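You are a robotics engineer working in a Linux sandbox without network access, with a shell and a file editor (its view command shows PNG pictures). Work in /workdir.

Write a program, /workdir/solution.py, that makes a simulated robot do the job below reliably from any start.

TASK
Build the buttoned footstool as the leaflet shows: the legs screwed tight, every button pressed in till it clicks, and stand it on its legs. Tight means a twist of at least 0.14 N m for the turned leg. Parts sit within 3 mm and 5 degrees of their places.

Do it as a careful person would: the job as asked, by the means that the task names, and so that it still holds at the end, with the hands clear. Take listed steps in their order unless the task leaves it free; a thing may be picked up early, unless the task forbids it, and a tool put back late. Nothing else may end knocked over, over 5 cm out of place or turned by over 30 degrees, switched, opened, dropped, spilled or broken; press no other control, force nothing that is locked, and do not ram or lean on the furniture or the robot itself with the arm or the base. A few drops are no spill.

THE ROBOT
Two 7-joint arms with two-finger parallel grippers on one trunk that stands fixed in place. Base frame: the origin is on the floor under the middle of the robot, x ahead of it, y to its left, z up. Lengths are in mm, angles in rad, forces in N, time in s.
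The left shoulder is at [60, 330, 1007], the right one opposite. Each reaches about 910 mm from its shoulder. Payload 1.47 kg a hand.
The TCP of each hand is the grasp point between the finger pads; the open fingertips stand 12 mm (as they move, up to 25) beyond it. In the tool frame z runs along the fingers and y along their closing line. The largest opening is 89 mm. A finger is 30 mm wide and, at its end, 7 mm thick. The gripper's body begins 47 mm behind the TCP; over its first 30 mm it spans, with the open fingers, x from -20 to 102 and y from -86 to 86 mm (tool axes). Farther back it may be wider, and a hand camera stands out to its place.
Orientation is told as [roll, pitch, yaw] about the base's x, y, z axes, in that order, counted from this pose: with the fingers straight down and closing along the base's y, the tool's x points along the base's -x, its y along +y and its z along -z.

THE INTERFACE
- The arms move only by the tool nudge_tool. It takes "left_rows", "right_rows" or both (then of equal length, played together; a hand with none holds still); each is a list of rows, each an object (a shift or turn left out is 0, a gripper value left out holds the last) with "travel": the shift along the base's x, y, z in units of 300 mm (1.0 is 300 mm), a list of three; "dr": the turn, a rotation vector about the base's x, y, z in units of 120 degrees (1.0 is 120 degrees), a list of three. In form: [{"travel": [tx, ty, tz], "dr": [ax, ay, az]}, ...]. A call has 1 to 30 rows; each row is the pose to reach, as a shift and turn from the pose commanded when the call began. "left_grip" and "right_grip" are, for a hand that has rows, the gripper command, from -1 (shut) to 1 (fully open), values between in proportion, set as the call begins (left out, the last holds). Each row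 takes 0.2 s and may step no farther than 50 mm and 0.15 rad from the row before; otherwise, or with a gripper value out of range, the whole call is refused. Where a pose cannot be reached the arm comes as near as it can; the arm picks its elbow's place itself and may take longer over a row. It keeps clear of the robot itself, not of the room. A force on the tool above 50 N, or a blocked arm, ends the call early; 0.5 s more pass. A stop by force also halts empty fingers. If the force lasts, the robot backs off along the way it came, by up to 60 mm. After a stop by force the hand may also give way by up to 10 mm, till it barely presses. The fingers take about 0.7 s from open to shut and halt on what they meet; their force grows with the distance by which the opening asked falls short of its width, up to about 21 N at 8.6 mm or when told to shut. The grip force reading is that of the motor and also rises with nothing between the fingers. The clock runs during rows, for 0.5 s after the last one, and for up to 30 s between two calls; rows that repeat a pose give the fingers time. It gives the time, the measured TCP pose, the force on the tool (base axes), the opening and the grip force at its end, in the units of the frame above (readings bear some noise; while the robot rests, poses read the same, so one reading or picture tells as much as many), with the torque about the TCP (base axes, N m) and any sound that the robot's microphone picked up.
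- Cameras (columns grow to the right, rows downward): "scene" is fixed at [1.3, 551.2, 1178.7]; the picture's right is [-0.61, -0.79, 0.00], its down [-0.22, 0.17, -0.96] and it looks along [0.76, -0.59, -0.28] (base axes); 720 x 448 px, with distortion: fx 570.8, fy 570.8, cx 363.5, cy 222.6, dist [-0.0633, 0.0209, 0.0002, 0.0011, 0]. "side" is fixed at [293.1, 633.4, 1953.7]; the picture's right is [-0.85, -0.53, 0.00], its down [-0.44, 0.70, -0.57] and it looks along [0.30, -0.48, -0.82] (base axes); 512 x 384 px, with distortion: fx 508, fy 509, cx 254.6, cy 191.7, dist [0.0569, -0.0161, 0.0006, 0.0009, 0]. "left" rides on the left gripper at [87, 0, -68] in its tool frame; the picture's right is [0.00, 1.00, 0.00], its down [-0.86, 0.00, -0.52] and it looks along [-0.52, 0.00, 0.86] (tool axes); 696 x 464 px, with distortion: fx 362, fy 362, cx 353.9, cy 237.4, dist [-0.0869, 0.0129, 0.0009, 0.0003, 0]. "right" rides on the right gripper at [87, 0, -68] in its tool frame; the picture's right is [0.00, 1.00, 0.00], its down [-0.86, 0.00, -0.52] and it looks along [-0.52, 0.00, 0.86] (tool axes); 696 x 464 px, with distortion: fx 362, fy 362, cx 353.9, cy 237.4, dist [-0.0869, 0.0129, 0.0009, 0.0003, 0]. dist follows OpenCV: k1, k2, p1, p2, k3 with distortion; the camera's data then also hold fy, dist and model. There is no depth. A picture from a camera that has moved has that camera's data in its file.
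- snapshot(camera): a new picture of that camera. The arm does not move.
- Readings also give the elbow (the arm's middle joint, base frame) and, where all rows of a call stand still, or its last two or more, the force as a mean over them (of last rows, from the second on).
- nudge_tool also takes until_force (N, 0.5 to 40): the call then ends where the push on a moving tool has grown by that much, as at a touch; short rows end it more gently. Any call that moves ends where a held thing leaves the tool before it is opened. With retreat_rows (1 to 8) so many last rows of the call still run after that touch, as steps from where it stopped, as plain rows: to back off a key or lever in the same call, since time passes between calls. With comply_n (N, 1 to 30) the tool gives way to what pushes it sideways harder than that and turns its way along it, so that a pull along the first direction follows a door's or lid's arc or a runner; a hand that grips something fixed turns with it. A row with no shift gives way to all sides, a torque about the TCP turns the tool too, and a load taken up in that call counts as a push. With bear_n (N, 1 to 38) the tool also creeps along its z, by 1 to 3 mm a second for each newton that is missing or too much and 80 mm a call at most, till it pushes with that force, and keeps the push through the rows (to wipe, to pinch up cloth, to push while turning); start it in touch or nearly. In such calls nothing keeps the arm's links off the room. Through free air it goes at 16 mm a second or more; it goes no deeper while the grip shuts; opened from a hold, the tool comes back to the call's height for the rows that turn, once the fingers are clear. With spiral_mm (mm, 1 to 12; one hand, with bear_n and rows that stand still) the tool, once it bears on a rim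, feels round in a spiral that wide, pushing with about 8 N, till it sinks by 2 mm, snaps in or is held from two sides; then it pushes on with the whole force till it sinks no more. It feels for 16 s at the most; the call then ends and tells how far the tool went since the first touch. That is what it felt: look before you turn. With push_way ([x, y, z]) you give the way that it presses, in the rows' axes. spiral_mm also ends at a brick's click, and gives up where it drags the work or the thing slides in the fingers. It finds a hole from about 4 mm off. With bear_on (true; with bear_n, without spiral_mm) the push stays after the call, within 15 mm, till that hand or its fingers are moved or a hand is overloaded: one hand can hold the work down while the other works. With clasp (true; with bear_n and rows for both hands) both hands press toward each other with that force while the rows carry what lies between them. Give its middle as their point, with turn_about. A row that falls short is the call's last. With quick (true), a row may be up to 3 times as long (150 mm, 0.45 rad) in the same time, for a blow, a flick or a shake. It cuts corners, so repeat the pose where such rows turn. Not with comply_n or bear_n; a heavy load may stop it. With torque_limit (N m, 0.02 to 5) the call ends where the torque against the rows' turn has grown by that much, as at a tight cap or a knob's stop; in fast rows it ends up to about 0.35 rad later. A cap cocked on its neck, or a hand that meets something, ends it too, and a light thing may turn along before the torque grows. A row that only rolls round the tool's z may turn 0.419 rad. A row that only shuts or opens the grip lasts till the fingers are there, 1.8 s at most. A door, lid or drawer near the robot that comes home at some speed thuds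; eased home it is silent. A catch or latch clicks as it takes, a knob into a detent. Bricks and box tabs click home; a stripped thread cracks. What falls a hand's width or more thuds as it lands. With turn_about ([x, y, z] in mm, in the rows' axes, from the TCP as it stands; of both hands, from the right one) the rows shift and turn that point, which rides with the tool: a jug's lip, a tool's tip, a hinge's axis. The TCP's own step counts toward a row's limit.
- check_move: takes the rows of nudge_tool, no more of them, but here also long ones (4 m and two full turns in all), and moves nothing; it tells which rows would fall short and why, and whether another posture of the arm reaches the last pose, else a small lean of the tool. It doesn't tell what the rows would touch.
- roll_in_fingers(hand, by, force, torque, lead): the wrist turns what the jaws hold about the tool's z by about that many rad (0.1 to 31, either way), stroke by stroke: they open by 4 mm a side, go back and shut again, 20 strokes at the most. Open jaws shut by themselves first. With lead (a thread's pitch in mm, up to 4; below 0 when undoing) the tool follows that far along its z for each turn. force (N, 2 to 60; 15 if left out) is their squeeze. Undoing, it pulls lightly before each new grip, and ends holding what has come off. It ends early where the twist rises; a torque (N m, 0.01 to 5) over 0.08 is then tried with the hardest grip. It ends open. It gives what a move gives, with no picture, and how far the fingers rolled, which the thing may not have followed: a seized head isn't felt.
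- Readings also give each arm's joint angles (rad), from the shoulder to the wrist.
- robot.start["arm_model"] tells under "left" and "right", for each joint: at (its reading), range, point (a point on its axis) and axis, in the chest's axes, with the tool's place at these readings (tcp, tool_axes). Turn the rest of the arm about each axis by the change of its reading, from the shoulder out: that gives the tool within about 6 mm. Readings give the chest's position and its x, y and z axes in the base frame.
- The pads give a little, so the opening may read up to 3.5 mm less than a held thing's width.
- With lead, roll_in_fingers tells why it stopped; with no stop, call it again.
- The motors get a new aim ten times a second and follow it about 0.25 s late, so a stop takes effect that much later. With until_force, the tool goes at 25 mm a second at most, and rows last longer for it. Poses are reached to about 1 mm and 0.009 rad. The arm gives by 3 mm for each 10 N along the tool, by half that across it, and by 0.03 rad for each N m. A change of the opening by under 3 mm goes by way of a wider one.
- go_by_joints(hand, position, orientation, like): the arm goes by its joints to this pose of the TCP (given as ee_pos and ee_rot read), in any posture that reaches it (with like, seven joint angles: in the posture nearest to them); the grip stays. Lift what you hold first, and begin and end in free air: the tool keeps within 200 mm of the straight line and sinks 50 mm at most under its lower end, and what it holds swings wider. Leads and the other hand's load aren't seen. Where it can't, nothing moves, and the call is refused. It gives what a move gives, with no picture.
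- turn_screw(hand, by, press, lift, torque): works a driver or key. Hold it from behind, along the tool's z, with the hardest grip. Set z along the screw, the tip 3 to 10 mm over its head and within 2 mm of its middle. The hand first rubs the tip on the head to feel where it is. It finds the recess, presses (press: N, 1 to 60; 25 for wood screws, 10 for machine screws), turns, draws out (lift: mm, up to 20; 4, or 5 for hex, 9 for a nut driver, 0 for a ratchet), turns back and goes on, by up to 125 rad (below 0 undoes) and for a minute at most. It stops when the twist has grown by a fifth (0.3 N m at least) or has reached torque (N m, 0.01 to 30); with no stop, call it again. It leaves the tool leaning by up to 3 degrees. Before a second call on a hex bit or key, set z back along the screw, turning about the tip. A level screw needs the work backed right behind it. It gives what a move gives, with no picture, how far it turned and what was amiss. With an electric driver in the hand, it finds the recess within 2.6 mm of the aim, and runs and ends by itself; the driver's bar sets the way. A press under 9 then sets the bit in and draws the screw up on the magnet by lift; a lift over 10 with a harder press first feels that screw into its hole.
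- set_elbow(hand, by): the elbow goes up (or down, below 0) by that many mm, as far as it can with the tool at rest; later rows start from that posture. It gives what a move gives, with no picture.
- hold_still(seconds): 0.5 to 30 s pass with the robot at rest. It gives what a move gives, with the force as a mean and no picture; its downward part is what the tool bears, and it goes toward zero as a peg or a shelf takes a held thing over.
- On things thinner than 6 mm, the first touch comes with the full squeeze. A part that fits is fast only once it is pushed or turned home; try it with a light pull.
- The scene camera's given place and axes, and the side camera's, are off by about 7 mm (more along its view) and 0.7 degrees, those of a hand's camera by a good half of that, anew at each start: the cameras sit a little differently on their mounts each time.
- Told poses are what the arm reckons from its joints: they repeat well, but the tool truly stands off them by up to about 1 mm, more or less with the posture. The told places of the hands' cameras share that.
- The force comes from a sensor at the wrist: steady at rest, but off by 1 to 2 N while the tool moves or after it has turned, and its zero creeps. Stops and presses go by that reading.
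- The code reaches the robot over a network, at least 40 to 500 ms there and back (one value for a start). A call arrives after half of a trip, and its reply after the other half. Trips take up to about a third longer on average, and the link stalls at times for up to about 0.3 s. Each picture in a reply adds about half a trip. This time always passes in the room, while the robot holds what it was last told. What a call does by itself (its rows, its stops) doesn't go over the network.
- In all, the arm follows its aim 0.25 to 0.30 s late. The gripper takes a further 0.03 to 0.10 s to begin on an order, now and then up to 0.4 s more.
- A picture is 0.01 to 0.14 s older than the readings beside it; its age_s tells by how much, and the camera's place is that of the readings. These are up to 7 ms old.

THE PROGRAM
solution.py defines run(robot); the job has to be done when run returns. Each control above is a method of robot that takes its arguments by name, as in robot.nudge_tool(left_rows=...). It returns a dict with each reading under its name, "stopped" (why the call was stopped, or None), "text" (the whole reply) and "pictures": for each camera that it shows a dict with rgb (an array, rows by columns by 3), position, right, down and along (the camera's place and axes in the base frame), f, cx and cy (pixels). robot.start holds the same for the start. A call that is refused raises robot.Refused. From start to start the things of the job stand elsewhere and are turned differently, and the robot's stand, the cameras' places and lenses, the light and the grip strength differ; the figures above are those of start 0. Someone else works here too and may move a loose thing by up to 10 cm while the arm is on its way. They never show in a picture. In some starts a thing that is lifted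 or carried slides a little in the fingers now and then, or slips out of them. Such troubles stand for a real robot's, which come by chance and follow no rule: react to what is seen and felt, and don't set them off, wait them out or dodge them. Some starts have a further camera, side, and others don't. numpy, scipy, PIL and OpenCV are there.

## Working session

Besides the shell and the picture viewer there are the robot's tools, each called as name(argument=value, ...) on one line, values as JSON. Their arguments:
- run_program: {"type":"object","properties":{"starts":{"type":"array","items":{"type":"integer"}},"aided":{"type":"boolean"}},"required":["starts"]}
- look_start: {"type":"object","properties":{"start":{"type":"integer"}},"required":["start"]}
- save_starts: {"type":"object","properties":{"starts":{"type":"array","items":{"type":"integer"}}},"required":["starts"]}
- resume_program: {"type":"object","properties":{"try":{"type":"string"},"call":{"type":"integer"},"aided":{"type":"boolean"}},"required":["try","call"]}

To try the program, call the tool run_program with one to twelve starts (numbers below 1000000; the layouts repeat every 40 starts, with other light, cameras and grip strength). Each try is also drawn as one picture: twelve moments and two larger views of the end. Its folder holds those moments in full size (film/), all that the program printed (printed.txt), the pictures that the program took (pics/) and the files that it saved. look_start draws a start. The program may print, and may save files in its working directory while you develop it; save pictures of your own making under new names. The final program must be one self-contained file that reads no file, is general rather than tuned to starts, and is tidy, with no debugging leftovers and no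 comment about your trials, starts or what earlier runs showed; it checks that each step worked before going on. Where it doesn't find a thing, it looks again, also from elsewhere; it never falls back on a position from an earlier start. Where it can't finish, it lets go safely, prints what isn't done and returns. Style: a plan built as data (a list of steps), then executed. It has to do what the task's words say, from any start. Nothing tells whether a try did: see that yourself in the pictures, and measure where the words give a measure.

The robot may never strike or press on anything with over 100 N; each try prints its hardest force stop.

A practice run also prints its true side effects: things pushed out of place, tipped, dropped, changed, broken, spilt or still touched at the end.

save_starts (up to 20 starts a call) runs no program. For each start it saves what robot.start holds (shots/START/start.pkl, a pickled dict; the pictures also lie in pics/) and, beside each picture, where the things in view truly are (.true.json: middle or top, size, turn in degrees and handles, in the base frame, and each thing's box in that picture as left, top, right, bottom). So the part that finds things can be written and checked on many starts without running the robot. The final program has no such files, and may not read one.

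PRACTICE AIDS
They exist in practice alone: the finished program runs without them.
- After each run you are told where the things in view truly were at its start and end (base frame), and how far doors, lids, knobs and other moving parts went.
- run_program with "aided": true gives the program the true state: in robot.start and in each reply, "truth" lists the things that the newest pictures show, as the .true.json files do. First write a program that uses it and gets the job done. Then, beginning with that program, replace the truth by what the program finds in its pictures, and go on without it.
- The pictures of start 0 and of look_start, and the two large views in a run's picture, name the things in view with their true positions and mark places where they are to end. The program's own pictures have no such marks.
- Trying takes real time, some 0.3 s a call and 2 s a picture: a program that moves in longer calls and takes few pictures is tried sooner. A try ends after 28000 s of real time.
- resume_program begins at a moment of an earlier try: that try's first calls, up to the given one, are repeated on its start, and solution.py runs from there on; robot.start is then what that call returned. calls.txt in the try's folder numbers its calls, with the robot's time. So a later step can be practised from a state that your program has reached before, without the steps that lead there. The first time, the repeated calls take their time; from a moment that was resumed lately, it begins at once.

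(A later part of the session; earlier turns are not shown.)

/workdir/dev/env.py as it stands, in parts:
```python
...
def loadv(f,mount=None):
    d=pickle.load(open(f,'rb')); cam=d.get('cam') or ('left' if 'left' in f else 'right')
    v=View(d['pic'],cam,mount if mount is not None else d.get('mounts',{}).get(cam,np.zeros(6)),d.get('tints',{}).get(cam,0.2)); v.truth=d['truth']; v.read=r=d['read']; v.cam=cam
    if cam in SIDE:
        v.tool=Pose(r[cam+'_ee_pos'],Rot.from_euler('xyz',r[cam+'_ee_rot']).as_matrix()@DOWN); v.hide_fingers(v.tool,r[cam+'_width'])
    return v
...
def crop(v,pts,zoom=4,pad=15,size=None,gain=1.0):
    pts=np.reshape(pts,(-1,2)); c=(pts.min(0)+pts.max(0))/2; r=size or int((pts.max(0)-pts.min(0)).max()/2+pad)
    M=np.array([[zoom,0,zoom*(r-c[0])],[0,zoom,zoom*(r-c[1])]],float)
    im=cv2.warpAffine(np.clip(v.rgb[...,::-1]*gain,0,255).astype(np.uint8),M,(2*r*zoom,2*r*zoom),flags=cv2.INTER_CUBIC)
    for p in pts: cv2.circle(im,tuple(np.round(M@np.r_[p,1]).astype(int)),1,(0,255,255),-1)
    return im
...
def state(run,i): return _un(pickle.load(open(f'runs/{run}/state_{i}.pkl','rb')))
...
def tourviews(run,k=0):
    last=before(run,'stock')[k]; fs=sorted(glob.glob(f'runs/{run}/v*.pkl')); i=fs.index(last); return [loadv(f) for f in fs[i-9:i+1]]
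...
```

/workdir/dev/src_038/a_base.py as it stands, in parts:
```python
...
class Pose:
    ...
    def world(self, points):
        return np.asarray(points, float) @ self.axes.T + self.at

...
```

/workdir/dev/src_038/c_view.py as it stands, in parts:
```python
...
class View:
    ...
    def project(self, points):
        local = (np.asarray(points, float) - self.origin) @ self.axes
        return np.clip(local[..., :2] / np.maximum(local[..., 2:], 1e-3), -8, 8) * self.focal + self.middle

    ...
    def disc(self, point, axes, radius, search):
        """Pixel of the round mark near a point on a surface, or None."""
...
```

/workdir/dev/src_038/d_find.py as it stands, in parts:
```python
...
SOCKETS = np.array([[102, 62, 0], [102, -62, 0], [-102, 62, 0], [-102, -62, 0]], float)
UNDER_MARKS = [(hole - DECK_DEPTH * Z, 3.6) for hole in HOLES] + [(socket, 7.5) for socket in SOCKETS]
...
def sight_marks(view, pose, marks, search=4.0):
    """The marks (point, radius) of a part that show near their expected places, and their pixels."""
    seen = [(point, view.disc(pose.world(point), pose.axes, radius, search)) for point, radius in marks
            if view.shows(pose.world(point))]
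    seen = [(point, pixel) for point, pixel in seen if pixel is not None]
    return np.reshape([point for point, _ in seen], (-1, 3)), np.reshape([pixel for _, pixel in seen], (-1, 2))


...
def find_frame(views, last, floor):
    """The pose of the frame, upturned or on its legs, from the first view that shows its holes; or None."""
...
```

View /workdir/runs/039_start83/film.png

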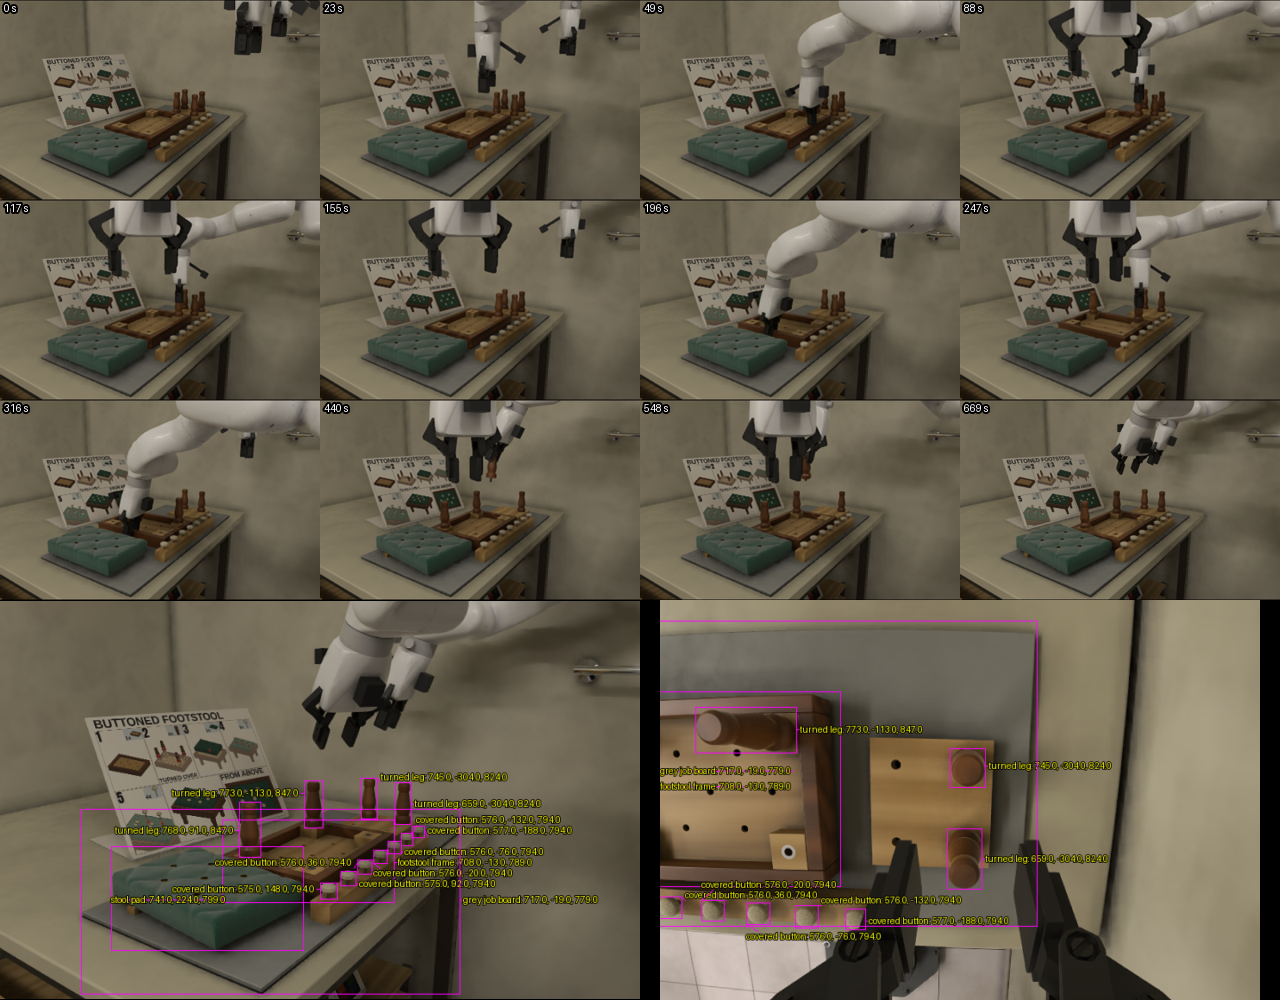

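```bash
cd /workdir && cat dev/env.py | head -70; grep -n "TRUE" runs/039_start83/log.txt | grep -v "turned leg" | head -20; awk '/STEP 7 /{f=1} f' runs/039_start83/log.txt | grep -v TRUE | cut -c1-210 | sed -n 120,135p
```

```text
import glob,pickle,time,sys
for _f in sorted(glob.glob('/workdir/src/*.py')): exec(compile(open(_f).read(),_f,'exec'))
np.set_printoptions(precision=2,suppress=True,linewidth=200)
log=print
def loadv(f,mount=None):
    d=pickle.load(open(f,'rb')); cam=d.get('cam') or ('left' if 'left' in f else 'right')
    v=View(d['pic'],cam,mount if mount is not None else d.get('mounts',{}).get(cam,np.zeros(6)),d.get('tints',{}).get(cam,0.2)); v.truth=d['truth']; v.read=r=d['read']; v.cam=cam
    if cam in SIDE:
        v.tool=Pose(r[cam+'_ee_pos'],Rot.from_euler('xyz',r[cam+'_ee_rot']).as_matrix()@DOWN); v.hide_fingers(v.tool,r[cam+'_width'])
    return v
_s=pickle.load(open('/workdir/shots/0/start.pkl','rb'))
ARMS={h:Arm(_s['arm_model'][h],Pose(_s['chest position'])) for h in SIDE}
def track(hand,q,path):
    A=ARMS[hand]; out=[]
    for g in path:
        for _ in range(12):
            t,j=A.forward(q); e=np.r_[g.at-t.at,200*t.turn_to(g)]
            if np.linalg.norm(e)<0.2: break
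            J=np.array([ (lambda u: np.r_[u.at-t.at,200*t.turn_to(u)]/1e-4)(A.forward(q+1e-4*np.eye(7)[i])[0]) for i in range(7)]).T
            d=J.T@np.linalg.solve(J@J.T+25*np.eye(6),e); q=q+d*min(1,0.2/np.abs(d).max())
        out.append((q,j,np.linalg.norm(e)))
    return out
def crop(v,pts,zoom=4,pad=15,size=None,gain=1.0):
    pts=np.reshape(pts,(-1,2)); c=(pts.min(0)+pts.max(0))/2; r=size or int((pts.max(0)-pts.min(0)).max()/2+pad)
    M=np.array([[zoom,0,zoom*(r-c[0])],[0,zoom,zoom*(r-c[1])]],float)
    im=cv2.warpAffine(np.clip(v.rgb[...,::-1]*gain,0,255).astype(np.uint8),M,(2*r*zoom,2*r*zoom),flags=cv2.INTER_CUBIC)
    for p in pts: cv2.circle(im,tuple(np.round(M@np.r_[p,1]).astype(int)),1,(0,255,255),-1)
    return im
def _un(v):
    if isinstance(v, tuple) and len(v) == 3 and isinstance(v[0], str) and v[0] == 'POSE': return Pose(v[1], v[2])
    if isinstance(v, dict): return {k: _un(x) for k, x in v.items()}
    if isinstance(v, (list, tuple)): return type(v)(_un(x) for x in v)
    return v
def state(run,i): return _un(pickle.load(open(f'runs/{run}/state_{i}.pkl','rb')))
def before(run,key):
    out=[]
    for l in open(f'runs/{run}/log.txt'):
        if ' snap ' in l and l[0].isdigit(): last=f'runs/{run}/v{int(l.split()[0]):03d}.pkl'
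        if l.startswith('   # '+key): out.append(last)
    return out
def true(v,name): return [np.array(x['centre']) for x in v.truth if name in x['name']]
def tourviews(run,k=0):
    last=before(run,'stock')[k]; fs=sorted(glob.glob(f'runs/{run}/v*.pkl')); i=fs.index(last); return [loadv(f) for f in fs[i-9:i+1]]
class Mock(Rig):
    def __init__(self):
        self.arms=ARMS; self.aim={h:Pose(REST[h],tool_axes(0,0,SIDE[h]*150)) for h in SIDE}; self.w=dict.fromkeys(SIDE,50)
    def pose(self,h): return self.aim[h]
    def width(self,h): return max(self.w[h],26)
    def holds(self,h): return self.w[h]==0
    def travel(self,h,g,swivel=0,stride=2,cocked=False):
        q=self.arms[h].posture(g,swivel,cocked)
        if q is None: raise Trouble('reach')
        if np.linalg.norm(g.at-REST[h])>5: print('      travel',h,g.at.round(),q)
        self.aim[h]=g
    def follow(self,paths,widths=None,**k):
        for h,p in paths.items():
            self.aim[h]=p[-1]
            if widths and widths.get(h) is not None: self.w[h]=widths[h]
def mockjob(run,step):
    job=Job.__new__(Job); job.__dict__.update(state(run,step)['job']); job.rig=Mock(); s1=state(run,1)['job']
    if 'room' in job.__dict__: job.bounds=job.__dict__.pop('room')
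    job.fixtures=[(job.board + -9 * Z, 999, 999), (job.board @ Pose(142 * X), 170, 355),(job.board + 30 * Z, 15, 195), (Pose(np.mean(s1['legs'], axis=0), job.board.axes), 68, 63),*[(s1['pad'] @ Pose([x, 0, -PAD_THICKNESS]), 8, 60) for x in (70, -70)]]
    job.rack=list(s1['legs']); job.balked=[]; job.__dict__.setdefault('stray',None)
    return job
90:      TRUE footstool frame (737.0, -20.0, 789.0) -90.0 180 [769.0, 809.0]
111:      TRUE footstool frame (766.0, 8.0, 789.0) 0.0 180 [769.0, 809.0]
124:      TRUE footstool frame (743.0, 8.0, 789.0) 1.0 180 [769.0, 809.0]
153:      TRUE footstool frame (742.0, 8.0, 789.0) 1.0 180 [769.0, 809.0]
187:      TRUE footstool frame (741.0, 7.0, 789.0) 1.0 180 [769.0, 809.0]
190:      TRUE covered button (576.0, 36.0, 794.0) -90.0 2 [768.0, 819.0]
209:      TRUE footstool frame (726.0, 8.0, 789.0) 90.0 180 [769.0, 809.0]
223:      TRUE footstool frame (708.0, -13.0, 789.0) 92.0 180 [769.0, 809.0]
224:      TRUE stool pad (741.0, 224.0, 799.0) -7.0 0 [781.0, 817.0]
   # frame [707.29 -13.39 808.79] moved [-0.67 -0.73  0.  ] [0.   0.   0.37]
   # === STEP 7 set the third leg in call 247 t 475.9 cpu 23
   # REFUSED go_by_joints was refused: it found no way there; nothing moved
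248 go_by R t 478.9 [606.7, -141.8, 1041.5] F [0.4, 0.1, -0.6] T [-0.03, 0.05, 0.01] w 27.0 g 27.4 q [0.6, 0.3, -0.3, 1.6, 0.1, 1.2, 0.2] ey -277
   # REFUSED go_by_joints was refused: it found no way there; nothing moved
   # REFUSED go_by_joints was refused: it found no way there; nothing moved
   # TROUBLE Refusal('go_by_joints was refused: it found no way there; nothing moved') ['go', 'set_leg', 'travel', 'travel', 'travel', 'hop', '_logged', 'call']
249 nudge R t 481.1 [606.7, -140.5, 1041.6] F [0.2, 0.4, -0.8] T [-0.07, 0.03, 0.01] w 27.0 g 27.8 q [0.6, 0.3, -0.3, 1.5, 0.1, 1.2, 0.2] ey -276
250 go_by L t 483.7 [469.7, 379.7, 1060.0] F [0.5, 0.1, 0.7] T [-0.02, 0.08, -0.01] w 31.5 g 0.1 q [-0.1, -0.2, -0.0, 2.0, -0.0, 1.4, -0.6] ey 329
251 go_by R t 486.0 [604.4, -111.7, 1052.5] F [0.2, -0.1, -0.2] T [0.03, 0.04, 0.01] w 26.2 g 27.9 q [0.4, 0.3, -0.1, 1.4, 0.0, 1.4, -1.1] ey -271
252 go_by R t 488.4 [599.8, -90.0, 1065.3] F [0.2, -0.4, -0.1] T [0.16, 0.07, -0.01] w 26.2 g 27.8 q [0.4, 0.4, 0.1, 1.2, -0.0, 1.5, -2.4] ey -265
253 snap right
254 go_by R t 491.1 [660.1, -0.1, 1054.9] F [0.4, -0.4, -0.3] T [0.08, 0.09, 0.01] w 26.2 g 28.1 q [0.5, 0.6, -0.0, 1.0, 0.0, 1.3, -1.1] ey -227
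255 snap right
256 go_by R t 494.2 [650.2, -29.9, 1054.9] F [0.1, 0.0, -0.1] T [-0.01, 0.04, 0.01] w 25.5 g 27.7 q [0.5, 0.3, -0.0, 1.5, -0.1, 0.9, 0.6] ey -263
257 snap right
```

```bash
cd /workdir && sed -n 190,226p runs/039_start83/log.txt | cut -c1-200; cat > dev/t40.py <<'EOF'
exec(open('/workdir/dev/env.py').read())
ims=[]
st=state('039_start83',7)['job']
for n in (179,180):
    v=loadv(f'runs/039_start83/v{n}.pkl')
    im=np.clip(v.rgb[...,::-1]*1.4,0,255).astype(np.uint8).copy()
    fr=st['frame']
    pts,pix=sight_marks(v,fr,UNDER_MARKS,6)
    print(n,pts,pix-v.project(fr.world(pts)))
    for p in v.project(fr.world([m for m,_ in UNDER_MARKS])): cv2.circle(im,tuple(p.astype(int)),2,(0,255,255),-1)
    for p in pix: cv2.circle(im,tuple(p.astype(int)),8,(0,0,255),1)
    ims.append(im)
cv2.imwrite('my/a.png',np.hstack(ims))
EOF
python3 dev/t40.py
```

```text
      TRUE covered button (576.0, 36.0, 794.0) -90.0 2 [768.0, 819.0]
   # frame [739.86   7.68 808.79] moved [-1.6  -0.82  0.  ] [ 0.    0.   -0.43]
   # leg [-101.9   -62.16   -0.89] [0. 0. 1.] 0.92
   # === STEP 6 slide the frame another quarter round call 142 t 304.5 cpu 9
143 go_by R t 307.5 [470.7, -269.2, 1059.9] F [-0.2, -0.4, -0.6] T [0.06, -0.05, 0.03] w 50.2 g 0.0 q [0.2, -0.2, -0.0, 2.0, 0.0, 1.4, -0.4] ey -332
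144 go_by L t 310.1 [687.9, 32.8, 977.6] F [1.7, 2.2, 1.2] T [-0.26, 0.33, -0.22] w 31.5 g 0.0 q [0.4, 0.4, 0.0, 1.7, -0.0, 0.5, 0.0] ey 259
145 snap left
   # frame [739.4    6.6  808.79] moved [-0.46 -1.08  0.  ] [0.   0.   0.24]
146 go_by L t 312.1 [702.3, 97.9, 947.6] F [0.3, 0.5, 1.0] T [-0.09, 0.1, -0.02] w 31.5 g 0.0 q [0.4, 0.6, -0.0, 1.3, -0.1, 1.0, 0.4] ey 253
147 nudge L t 314.3 [733.0, 97.2, 853.2] F [0.2, 0.8, 1.3] T [-0.11, 0.1, -0.04] w 33.4 g 0.0 q [0.4, 0.8, -0.0, 1.2, -0.1, 0.9, 0.4] ey 243
148 nudge L t 316.4 [732.7, 97.2, 817.0] F [0.0, 0.8, 1.4] T [-0.12, 0.05, -0.03] w 33.4 g 0.1 q [0.4, 0.9, -0.0, 1.3, -0.1, 0.8, 0.4] ey 240
149 nudge L t 318.0 [732.5, 97.3, 817.0] F [0.1, 0.7, 1.4] T [-0.14, -0.27, -0.14] w 17.9 g 27.4 q [0.4, 0.9, -0.0, 1.3, -0.1, 0.8, 0.4] ey 240
150 nudge L t 324.8 [634.1, 0.3, 817.2] F [1.5, 2.8, -1.3] T [-0.47, 0.43, -0.04] w 17.9 g 28.3 q [0.8, 1.0, -0.3, 1.0, 0.1, 1.3, 2.1] ey 156
151 nudge L t 326.4 [634.1, 0.3, 817.2] F [2.0, 3.0, -1.2] T [-0.41, 0.31, 0.06] w 32.7 g 0.0 q [0.8, 1.0, -0.3, 1.0, 0.1, 1.3, 2.1] ey 156
152 nudge L t 328.1 [634.2, 0.9, 846.3] F [2.1, 2.8, -1.5] T [-0.38, 0.33, 0.06] w 32.7 g 0.0 q [0.8, 0.9, -0.3, 1.0, 0.1, 1.3, 2.1] ey 160
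153 nudge L t 329.6 [593.4, 16.0, 946.9] F [1.8, 2.8, -0.8] T [-0.4, 0.27, 0.06] w 32.7 g 0.0 q [0.8, 0.7, -0.4, 1.2, 0.0, 1.4, 2.1] ey 179
154 go_by L t 331.7 [646.8, 25.6, 946.7] F [0.7, 1.1, 0.5] T [-0.16, 0.13, -0.05] w 32.7 g 0.1 q [0.6, 0.5, -0.2, 1.4, 0.0, 1.0, 1.1] ey 223
155 go_by L t 334.6 [673.6, 31.1, 977.8] F [1.5, 2.0, 1.2] T [-0.25, 0.29, -0.19] w 32.7 g 0.1 q [0.4, 0.4, 0.0, 1.7, -0.0, 0.5, 0.0] ey 264
156 snap left
      TRUE footstool frame (726.0, 8.0, 789.0) 90.0 180 [769.0, 809.0]
      TRUE turned leg (789.0, -94.0, 847.0) 18.0 180 [794.0, 899.0]
      TRUE turned leg (787.0, 110.0, 847.0) 103.0 180 [794.0, 899.0]
   # frame [724.7    6.99 808.79] moved [-0.28  0.12  0.  ] [0.   0.   0.14]
157 go_by L t 336.5 [687.4, 137.8, 947.3] F [0.4, 0.5, 1.0] T [-0.07, 0.1, -0.03] w 32.7 g 0.0 q [0.3, 0.5, 0.0, 1.5, -0.1, 1.0, 0.4] ey 271
158 nudge L t 338.0 [718.0, 138.6, 851.4] F [0.4, 0.6, 1.1] T [-0.09, 0.1, -0.04] w 33.4 g 0.0 q [0.3, 0.7, -0.0, 1.4, -0.1, 0.8, 0.4] ey 261
159 nudge L t 339.3 [719.4, 138.5, 822.5] F [0.4, 2.8, 7.6] T [-0.03, 0.19, -0.05] w 36.1 g 2.1 q [0.3, 0.8, -0.0, 1.4, -0.1, 0.7, 0.4] ey 258
160 nudge L t 341.1 [717.6, 128.2, 826.3] F [-0.1, -7.1, 10.6] T [-0.18, 0.35, 0.25] w 17.9 g 27.9 q [0.3, 0.7, -0.0, 1.4, -0.1, 0.7, 0.4] ey 257
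161 nudge L t 347.8 [698.1, 117.6, 825.6] F [6.2, 0.5, 8.6] T [-0.21, -0.12, 0.23] w 17.9 g 28.1 q [0.4, 0.7, -0.0, 1.5, -0.1, 0.7, 0.4] ey 252
162 nudge L t 349.8 [698.0, 114.8, 828.4] F [1.0, -1.8, 4.5] T [-0.02, 0.15, -0.01] w 31.5 g 0.1 q [0.4, 0.7, -0.0, 1.5, -0.1, 0.7, 0.4] ey 251
163 nudge L t 350.7 [693.6, 117.6, 846.7] F [0.6, 0.6, 0.7] T [-0.09, 0.13, -0.02] w 31.5 g 0.0 q [0.4, 0.7, -0.0, 1.5, -0.1, 0.8, 0.4] ey 255
164 nudge L t 352.8 [653.8, 132.9, 947.7] F [0.6, 0.7, 1.1] T [-0.11, 0.13, -0.03] w 31.5 g 0.1 q [0.3, 0.4, -0.0, 1.6, -0.1, 0.9, 0.4] ey 275
165 go_by L t 354.4 [649.9, 14.2, 978.4] F [1.8, 2.1, 1.0] T [-0.26, 0.34, -0.21] w 31.5 g 0.0 q [0.5, 0.3, 0.0, 1.8, -0.0, 0.5, 0.0] ey 262
166 snap left
      TRUE footstool frame (708.0, -13.0, 789.0) 92.0 180 [769.0, 809.0]
      TRUE stool pad (741.0, 224.0, 799.0) -7.0 0 [781.0, 817.0]
      TRUE turned leg (773.0, -113.0, 847.0) 19.0 180 [794.0, 899.0]
      TRUE turned leg (768.0, 91.0, 847.0) 104.0 180 [794.0, 899.0]
179 [[  0.    0.  -22.5]
 [ 76.    0.  -22.5]
 [-76.    0.  -22.5]
 [ 38.  -43.  -22.5]
 [-38.   43.  -22.5]
 [-38.  -43.  -22.5]] [[-1.47 -2.6 ]
 [-0.58 -2.94]
 [-2.4  -2.24]
 [-0.7  -2.54]
 [-1.8  -2.93]
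 [-1.7  -2.28]]
180 [[  76.     0.   -22.5]
 [ -76.     0.   -22.5]
 [  38.    43.   -22.5]
 [  38.   -43.   -22.5]
 [ -38.    43.   -22.5]
 [ 102.    62.     0. ]
 [-102.    62.     0. ]] [[-1.41 -0.73]
 [-1.15 -0.74]
 [-0.83 -0.5 ]
 [-1.35 -0.89]
 [-1.04 -0.35]
 [-0.95  0.11]
 [-1.14 -0.39]]
```

View /workdir/my/a.png

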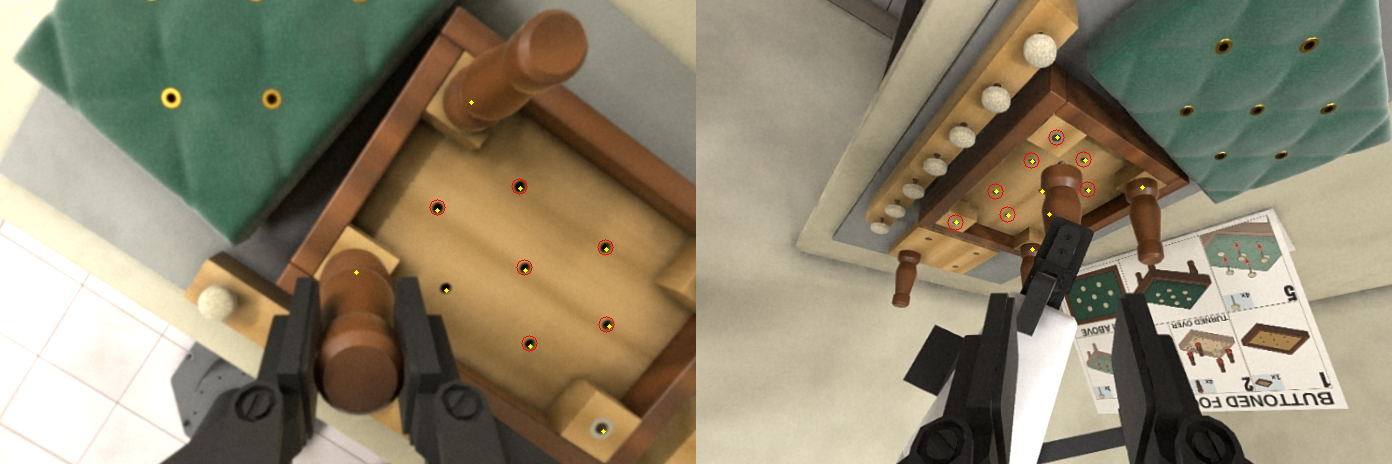

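```bash
cd /workdir && for r in runs/036_* runs/039_*; do echo -n "$(basename $r): "; awk '/=== STEP/{s=$4} (s==3||s==6)&&/snap left/{c[s]++} /side off/{n++} /# in hand/{m++} /# peck \[/{p++} END{print c[3],c[6],"side",n,"/",m,"pecks",p}' $r/log.txt; done; cat > dev/t41.py <<'EOF'
exec(open('/workdir/dev/env.py').read())
st=state('039_start83',7)['job']
own,side=loadv('runs/039_start83/v179.pkl'),loadv('runs/039_start83/v180.pkl')
fr=find_frame([own],st['frame'],769); f2=find_frame([side],st['frame'],769)
for i,s in enumerate(SOCKETS): print(i,fr.world(s),f2.world(s),[side.disc(fr.world(s),fr.axes,7.5,k) for k in (4,5,6,7)])
print([ (t['name'],t['centre']) for t in side.truth if 'leg' in t['name'] or 'frame' in t['name']])
EOF
python3 dev/t41.py; awk '/STEP 21 /{f=1} f' runs/039_start97/log.txt | cut -c1-200 | head -40
```

```text
036_start80: 3 3 side 5 / 6 pecks 12
036_start81: 3 3 side 4 / 4 pecks 6
036_start82: 3 3 side 5 / 5 pecks 12
036_start83: 3 3 side 6 / 12 pecks 20
036_start84: 3 3 side 3 / 4 pecks 11
036_start85: 3 3 side 5 / 5 pecks 13
036_start86: 3 3 side 3 / 4 pecks 11
036_start87: 3 3 side 10 / 10 pecks 19
036_start88: 3 3 side 4 / 4 pecks 11
036_start89: 3 3 side 4 / 4 pecks 11
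036_start90: 3 3 side 9 / 9 pecks 16
036_start91: 3 3 side 5 / 5 pecks 12
039_start47: 3 3 side 4 / 5 pecks 5
039_start50: 3 3 side 4 / 4 pecks 4
039_start81: 3 3 side 4 / 4 pecks 4
039_start83: 3 3 side 2 / 11 pecks 10
039_start92: 3 3 side 4 / 5 pecks 5
039_start93: 3 3 side 4 / 4 pecks 4
039_start94: 3 3 side 4 / 4 pecks 4
039_start95: 3 3 side 4 / 4 pecks 4
039_start96: 3 3 side 4 / 4 pecks 4
039_start97: 3 3 side 4 / 4 pecks 4
039_start98: 3 3 side 4 / 4 pecks 4
039_start99: 3 3 side 9 / 9 pecks 9
frame [708.07 -11.29 808.79] moved [0.86 2.04 0.  ] [ 0.    0.   -0.37]
frame [705.71 -13.62 808.79] moved [-1.5  -0.28  0.  ] [ 0.    0.   -0.14]
0 [643.16  88.88 808.79] [640.38  86.29 808.79] [None, None, array([360.24, 137.31]), array([360.19, 137.3 ])]
1 [767.1   92.45 808.79] [764.32  90.37 808.79] [None, None, None, None]
2 [ 649.03 -115.04  808.79] [ 647.1  -117.6   808.79] [array([259.36, 222.1 ]), array([259.38, 222.11]), array([259.39, 222.12]), array([259.39, 222.12])]
3 [ 772.98 -111.46  808.79] [ 771.03 -113.52  808.79] [None, None, None, None]
[('footstool frame', [708.0, -13.0, 789.0]), ('turned leg', [659.0, -304.0, 824.0]), ('turned leg', [773.0, -113.0, 847.0]), ('turned leg', [646.0, 91.0, 892.0]), ('turned leg', [768.0, 91.0, 847.0])]
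   # === STEP 21 set the far right button in call 408 t 781.9 cpu 15
409 go_by R t 783.9 [558.0, -72.0, 993.9] F [-0.1, -0.4, 0.4] T [0.07, 0.0, 0.02] w 37.9 g 0.1 q [0.5, 0.1, 0.1, 2.0, -0.3, 0.8, -2.4] ey -292
410 nudge R t 785.5 [567.0, -72.0, 860.4] F [-0.1, -0.2, 0.2] T [0.04, -0.01, 0.01] w 37.9 g 0.1 q [0.5, 0.3, -0.0, 2.1, -0.3, 0.5, -2.3] ey -263
411 snap right
      TRUE turned leg (763.0, -162.0, 821.0) -114.0 0 [769.0, 874.0]
      TRUE covered button (702.0, -133.0, 906.0) -88.0 0 [881.0, 931.0]
      TRUE covered button (751.0, -22.0, 906.0) -84.0 0 [881.0, 931.0]
   # head [ 1.89 -0.22  0.05] 1.0
412 nudge R t 787.2 [568.6, -72.1, 828.6] F [0.0, 0.0, 0.1] T [0.01, 0.0, 0.0] w 37.9 g 0.0 q [0.5, 0.4, -0.0, 2.1, -0.4, 0.4, -2.3] ey -254
413 nudge R t 788.9 [568.6, -72.1, 828.9] F [0.4, -0.2, 0.2] T [0.07, 0.04, 0.02] w 22.8 g 22.9 q [0.5, 0.4, -0.0, 2.1, -0.4, 0.4, -2.3] ey -254
414 nudge R t 791.2 [570.8, -71.5, 948.1] F [-0.4, -0.7, 3.6] T [0.12, 0.03, 0.09] w 0.0 g 18.8 q [0.5, 0.2, 0.0, 2.0, -0.3, 0.7, -2.4] ey -282
      ! stopped in row 10 (right hand): the held thing left the tool; the commanded pose is now the measured one
   # TROUBLE Trouble('stopped in row 10 (right hand): the held thing left the tool; the commanded pose is now the measured one') ['go', 'set_button', 'pick_button', 'follow']
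415 nudge R t 792.8 [568.5, -71.8, 942.3] F [0.1, -0.3, 0.1] T [0.05, 0.02, 0.01] w 37.9 g 0.1 q [0.5, 0.2, 0.0, 2.0, -0.3, 0.7, -2.4] ey -281
416 nudge R t 794.0 [552.9, -71.4, 985.4] F [0.1, -0.1, 0.1] T [0.03, 0.02, 0.01] w 37.9 g 0.1 q [0.5, 0.1, 0.1, 2.0, -0.3, 0.8, -2.4] ey -291
417 nudge R t 794.8 [546.4, -71.9, 1013.5] F [0.5, -0.4, 0.2] T [0.06, 0.08, 0.02] w 37.9 g 0.1 q [0.5, 0.0, 0.1, 1.9, -0.2, 0.9, -2.4] ey -296
418 go_by R t 796.5 [600.2, -90.3, 1065.4] F [0.1, -0.2, -0.6] T [0.06, 0.0, 0.0] w 37.9 g 0.0 q [0.4, 0.4, 0.0, 1.2, -0.0, 1.5, -2.4] ey -263
419 snap right
      TRUE covered button (563.0, -71.0, 814.0) -81.0 27 [786.0, 842.0]
420 go_by R t 798.9 [660.0, -0.0, 1055.3] F [-0.3, -0.2, -0.4] T [0.07, -0.1, 0.0] w 37.9 g 0.1 q [0.5, 0.6, -0.0, 1.0, 0.0, 1.3, -1.1] ey -225
421 snap right
422 go_by R t 801.6 [650.0, -30.1, 1055.3] F [-0.6, -0.3, -0.5] T [0.11, -0.18, 0.0] w 37.9 g 0.1 q [0.5, 0.3, -0.0, 1.5, -0.1, 0.9, 0.6] ey -262
423 snap right
424 go_by R t 803.1 [680.2, -210.7, 1084.9] F [-0.5, 0.4, -0.2] T [0.01, -0.13, -0.03] w 37.9 g 0.0 q [0.2, 0.2, 0.0, 1.6, -0.1, 0.9, 0.3] ey -306
425 snap right
426 go_by R t 805.8 [699.7, -159.7, 1055.0] F [-0.5, -0.6, -0.9] T [0.13, -0.14, -0.01] w 37.9 g 0.0 q [0.3, 0.4, -0.1, 1.3, 0.1, 1.2, 1.8] ey -282
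427 snap right
428 go_by R t 807.9 [593.4, -221.3, 1071.6] F [-0.3, -0.6, -0.3] T [0.14, -0.12, -0.01] w 37.9 g 0.0 q [0.2, 0.1, 0.0, 1.6, 0.0, 1.3, 0.7] ey -314
429 go_by R t 809.9 [469.7, -269.7, 1060.3] F [0.0, 0.0, -0.5] T [0.03, -0.05, -0.01] w 37.9 g 0.2 q [0.2, -0.2, -0.0, 2.0, 0.0, 1.4, -0.4] ey -333
430 go_by L t 813.4 [600.2, 90.5, 1064.8] F [2.6, -0.2, 0.2] T [0.07, 0.34, -0.03] w 49.6 g 0.0 q [0.4, 0.4, 0.1, 1.2, -0.0, 1.5, -2.4] ey 266
431 snap left
432 go_by L t 815.8 [659.8, 0.4, 1056.1] F [0.9, 0.1, 0.0] T [0.0, 0.08, -0.01] w 50.0 g 0.1 q [0.5, 0.6, -0.1, 1.0, 0.0, 1.3, -1.1] ey 223
433 snap left
434 go_by L t 818.5 [649.9, 30.0, 1055.5] F [0.2, 0.5, -0.1] T [-0.06, 0.0, -0.01] w 50.0 g 0.1 q [0.5, 0.3, -0.0, 1.5, -0.1, 0.9, 0.6] ey 261
435 snap left
436 go_by L t 820.5 [679.7, 208.9, 1085.0] F [0.1, 0.1, 0.3] T [-0.02, 0.0, 0.01] w 50.0 g 0.1 q [0.2, 0.2, 0.0, 1.6, -0.1, 0.9, 0.3] ey 306
437 snap left
438 go_by L t 823.9 [699.5, 159.3, 1055.3] F [1.1, 0.2, 0.2] T [0.0, 0.15, -0.03] w 50.0 g 0.1 q [0.3, 0.4, -0.0, 1.3, 0.0, 1.2, 1.8] ey 284
439 snap left
440 go_by L t 826.2 [601.6, 291.6, 1072.0] F [0.2, 0.4, -0.1] T [-0.05, 0.03, -0.02] w 49.6 g 0.0 q [0.1, 0.1, 0.0, 1.6, 0.0, 1.3, 0.6] ey 325
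```

```bash
cd /workdir && cat src/d_room.py; cat > dev/t42.py <<'EOF'
exec(open('/workdir/dev/env.py').read())
vs=tourviews('039_start97')
p=np.array([563,-71,814.])
ims=[crop(v,v.project(p+[[0,0,60]]).repeat(2,0)*0+v.project(p),zoom=3,size=50,gain=1.2) for v in vs]
cv2.imwrite('my/a.png',np.vstack([np.hstack(ims[:5]),np.hstack(ims[5:])]))
EOF
python3 dev/t42.py
```

```text
# ---------------------------------------------------------------- room for the fingers

class Room:
    """What stands on the table, as blocks: each the pose of its top, its half length and its half width."""

    def __init__(self, blocks):
        self.blocks = blocks

    def clearance(self, points):
        """How far each point is from the nearest block; below zero it is inside."""
        gaps = np.full(np.shape(points)[:-1], np.inf)
        for top, half_length, half_width in self.blocks:
            x, y, z = np.moveaxis(top.local(points), -1, 0)
            gaps = np.minimum(gaps, np.maximum(np.maximum(np.abs(x) - half_length, np.abs(y) - half_width), z))
        return gaps

    def play(self, tools, width):
        """For each pose of a gripper, how far it is from the nearest block."""
        tip = tip_length(width)
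        finger = [(0, tip - 37), (0, tip), (7, tip), (7, tip - 7), (14, tip - 9), (16, tip - 37), (24, tip - 42), (50, -45)]
        lines = [[(x, side * (width / 2 + y), z) for y, z in finger] for x in (-15, 0, 15) for side in (1, -1)]
        lines += [[(x, y, z) for x, z in ((-50, -260), (-38, -115), (-25, -47), (25, -47), (38, -115), (50, -260))]
                  for y in (-53, -26, 26, 53)]
        lines += [[(x, y, z) for x, z in ((-55, -260), (-55, -80), (-25, -47), (102, -47), (102, -90))] for y in (-18, 18)]
        hull = np.vstack([np.linspace(a, b, 2 + int(np.linalg.norm(np.subtract(a, b)) / (4 if b[2] > -30 else 14)))[1:]
                          for line in lines for a, b in zip(line, line[1:])])
        return self.clearance(np.reshape([tool.world(hull) for tool in tools], (-1, len(hull), 3))).min(1)


def frame_blocks(frame):
    if frame.axes[2, 2] < 0.7:
        top = at_height(frame.at, frame.world(STOOL_CORNERS)[:, 2].max())
        return [(Pose(top, turn(Z, heading(frame.axes[:, 0]))), HALF_LENGTH, HALF_WIDTH)]
    return ([(frame @ Pose(-DECK_DEPTH * Z), HALF_LENGTH, HALF_WIDTH)]
            + [(frame @ Pose(side * (HALF_LENGTH - RAIL / 2) * X), RAIL / 2, HALF_WIDTH) for side in (1, -1)]
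            + [(frame @ Pose(side * (HALF_WIDTH - RAIL / 2) * Y), HALF_LENGTH, RAIL / 2) for side in (1, -1)]
            + [(frame @ Pose(socket), 20, 20) for socket in SOCKETS])


def leg_grip(height, lean, way, spin, reach):
    """A tool pose in a leg's own axes, with which the fingertips reach so far past its axis."""
    axes = tool_axes(lean, way, spin)
    slant = axes[:, 0] @ turn(Z, way) @ X
    depth = (reach - abs(slant) * (15 - 10 * abs(slant))) / np.sin(np.radians(lean))
    return Pose(height * Z + axes @ [-10 * slant, 0, depth - tip_length(KNOB)], axes)


def grips_round(leg, height, leans, reaches):
    return [leg @ leg_grip(height, lean, way, spin, reach)
            for reach in reaches for lean in leans for spin in (180, 0) for way in range(0, 360, 12)]


def top_side(leg):
    """The same leg, with its own x axis turned downward."""
    side = unit(np.cross(Z + 1e-6 * X, leg.axes[:, 2]))
    return Pose(leg.at, np.c_[np.cross(side, leg.axes[:, 2]), side, leg.axes[:, 2]])


def find_stray_leg(views, board, room):
    """The pose of a leg that is neither in the rack nor in its place, or None."""
    grid = np.stack([level_grid(board, height, 5) for height in range(8, 100, 5)])
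    hits, looks = np.zeros(grid.shape[:3]), np.zeros(grid.shape[:3])
    for view in views:
        dark_wood, seen = view.dark_wood(), view.clear(view.project(grid))
        hits += seen * np.array([view.sample(dark_wood, level) for level in grid])
        looks += seen
    solid = hits > 0.85 * np.maximum(looks, 3)
    solid[solid] = room.clearance(grid[solid]) > 4
    density = gaussian_filter(solid.astype(float), 1.5)

    def fit(guess, reach):
        return LEG.fit(views, guess, reach * np.eye(3), 0.025 * reach * guess.axes.T[:2], pivot=BELLY * Z, reach=reach)

    fits = []
    for place in list(peaks(grid, density, 0.45, 70))[:3]:
        points = grid[(density > 0.4) & (np.linalg.norm(grid - place, axis=-1) < 70)]
        axis = np.linalg.svd(points - points.mean(0), full_matrices=False)[2][0]
        for way in (sign * unit(axis * [1, 1, rise]) for sign in (1, -1) for rise in (1, 0.3)):
            fits += [fit(Pose(points.mean(0) - middle * way, np.c_[across(way), way]), 8) for middle in (22, 36)]
    fits = [fit(leg, 4) for leg, _ in sorted(fits, key=lambda one: -one[1])[:3] if room.clearance(leg.world(BELLY * Z)) > 6]
    leg, share = max(fits, key=lambda one: one[1], default=(None, 0))
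    log('stray', leg and leg.world(37.5 * Z), leg and leg.axes[:, 2], share)
    return top_side(leg) if share > 0.7 else None
```

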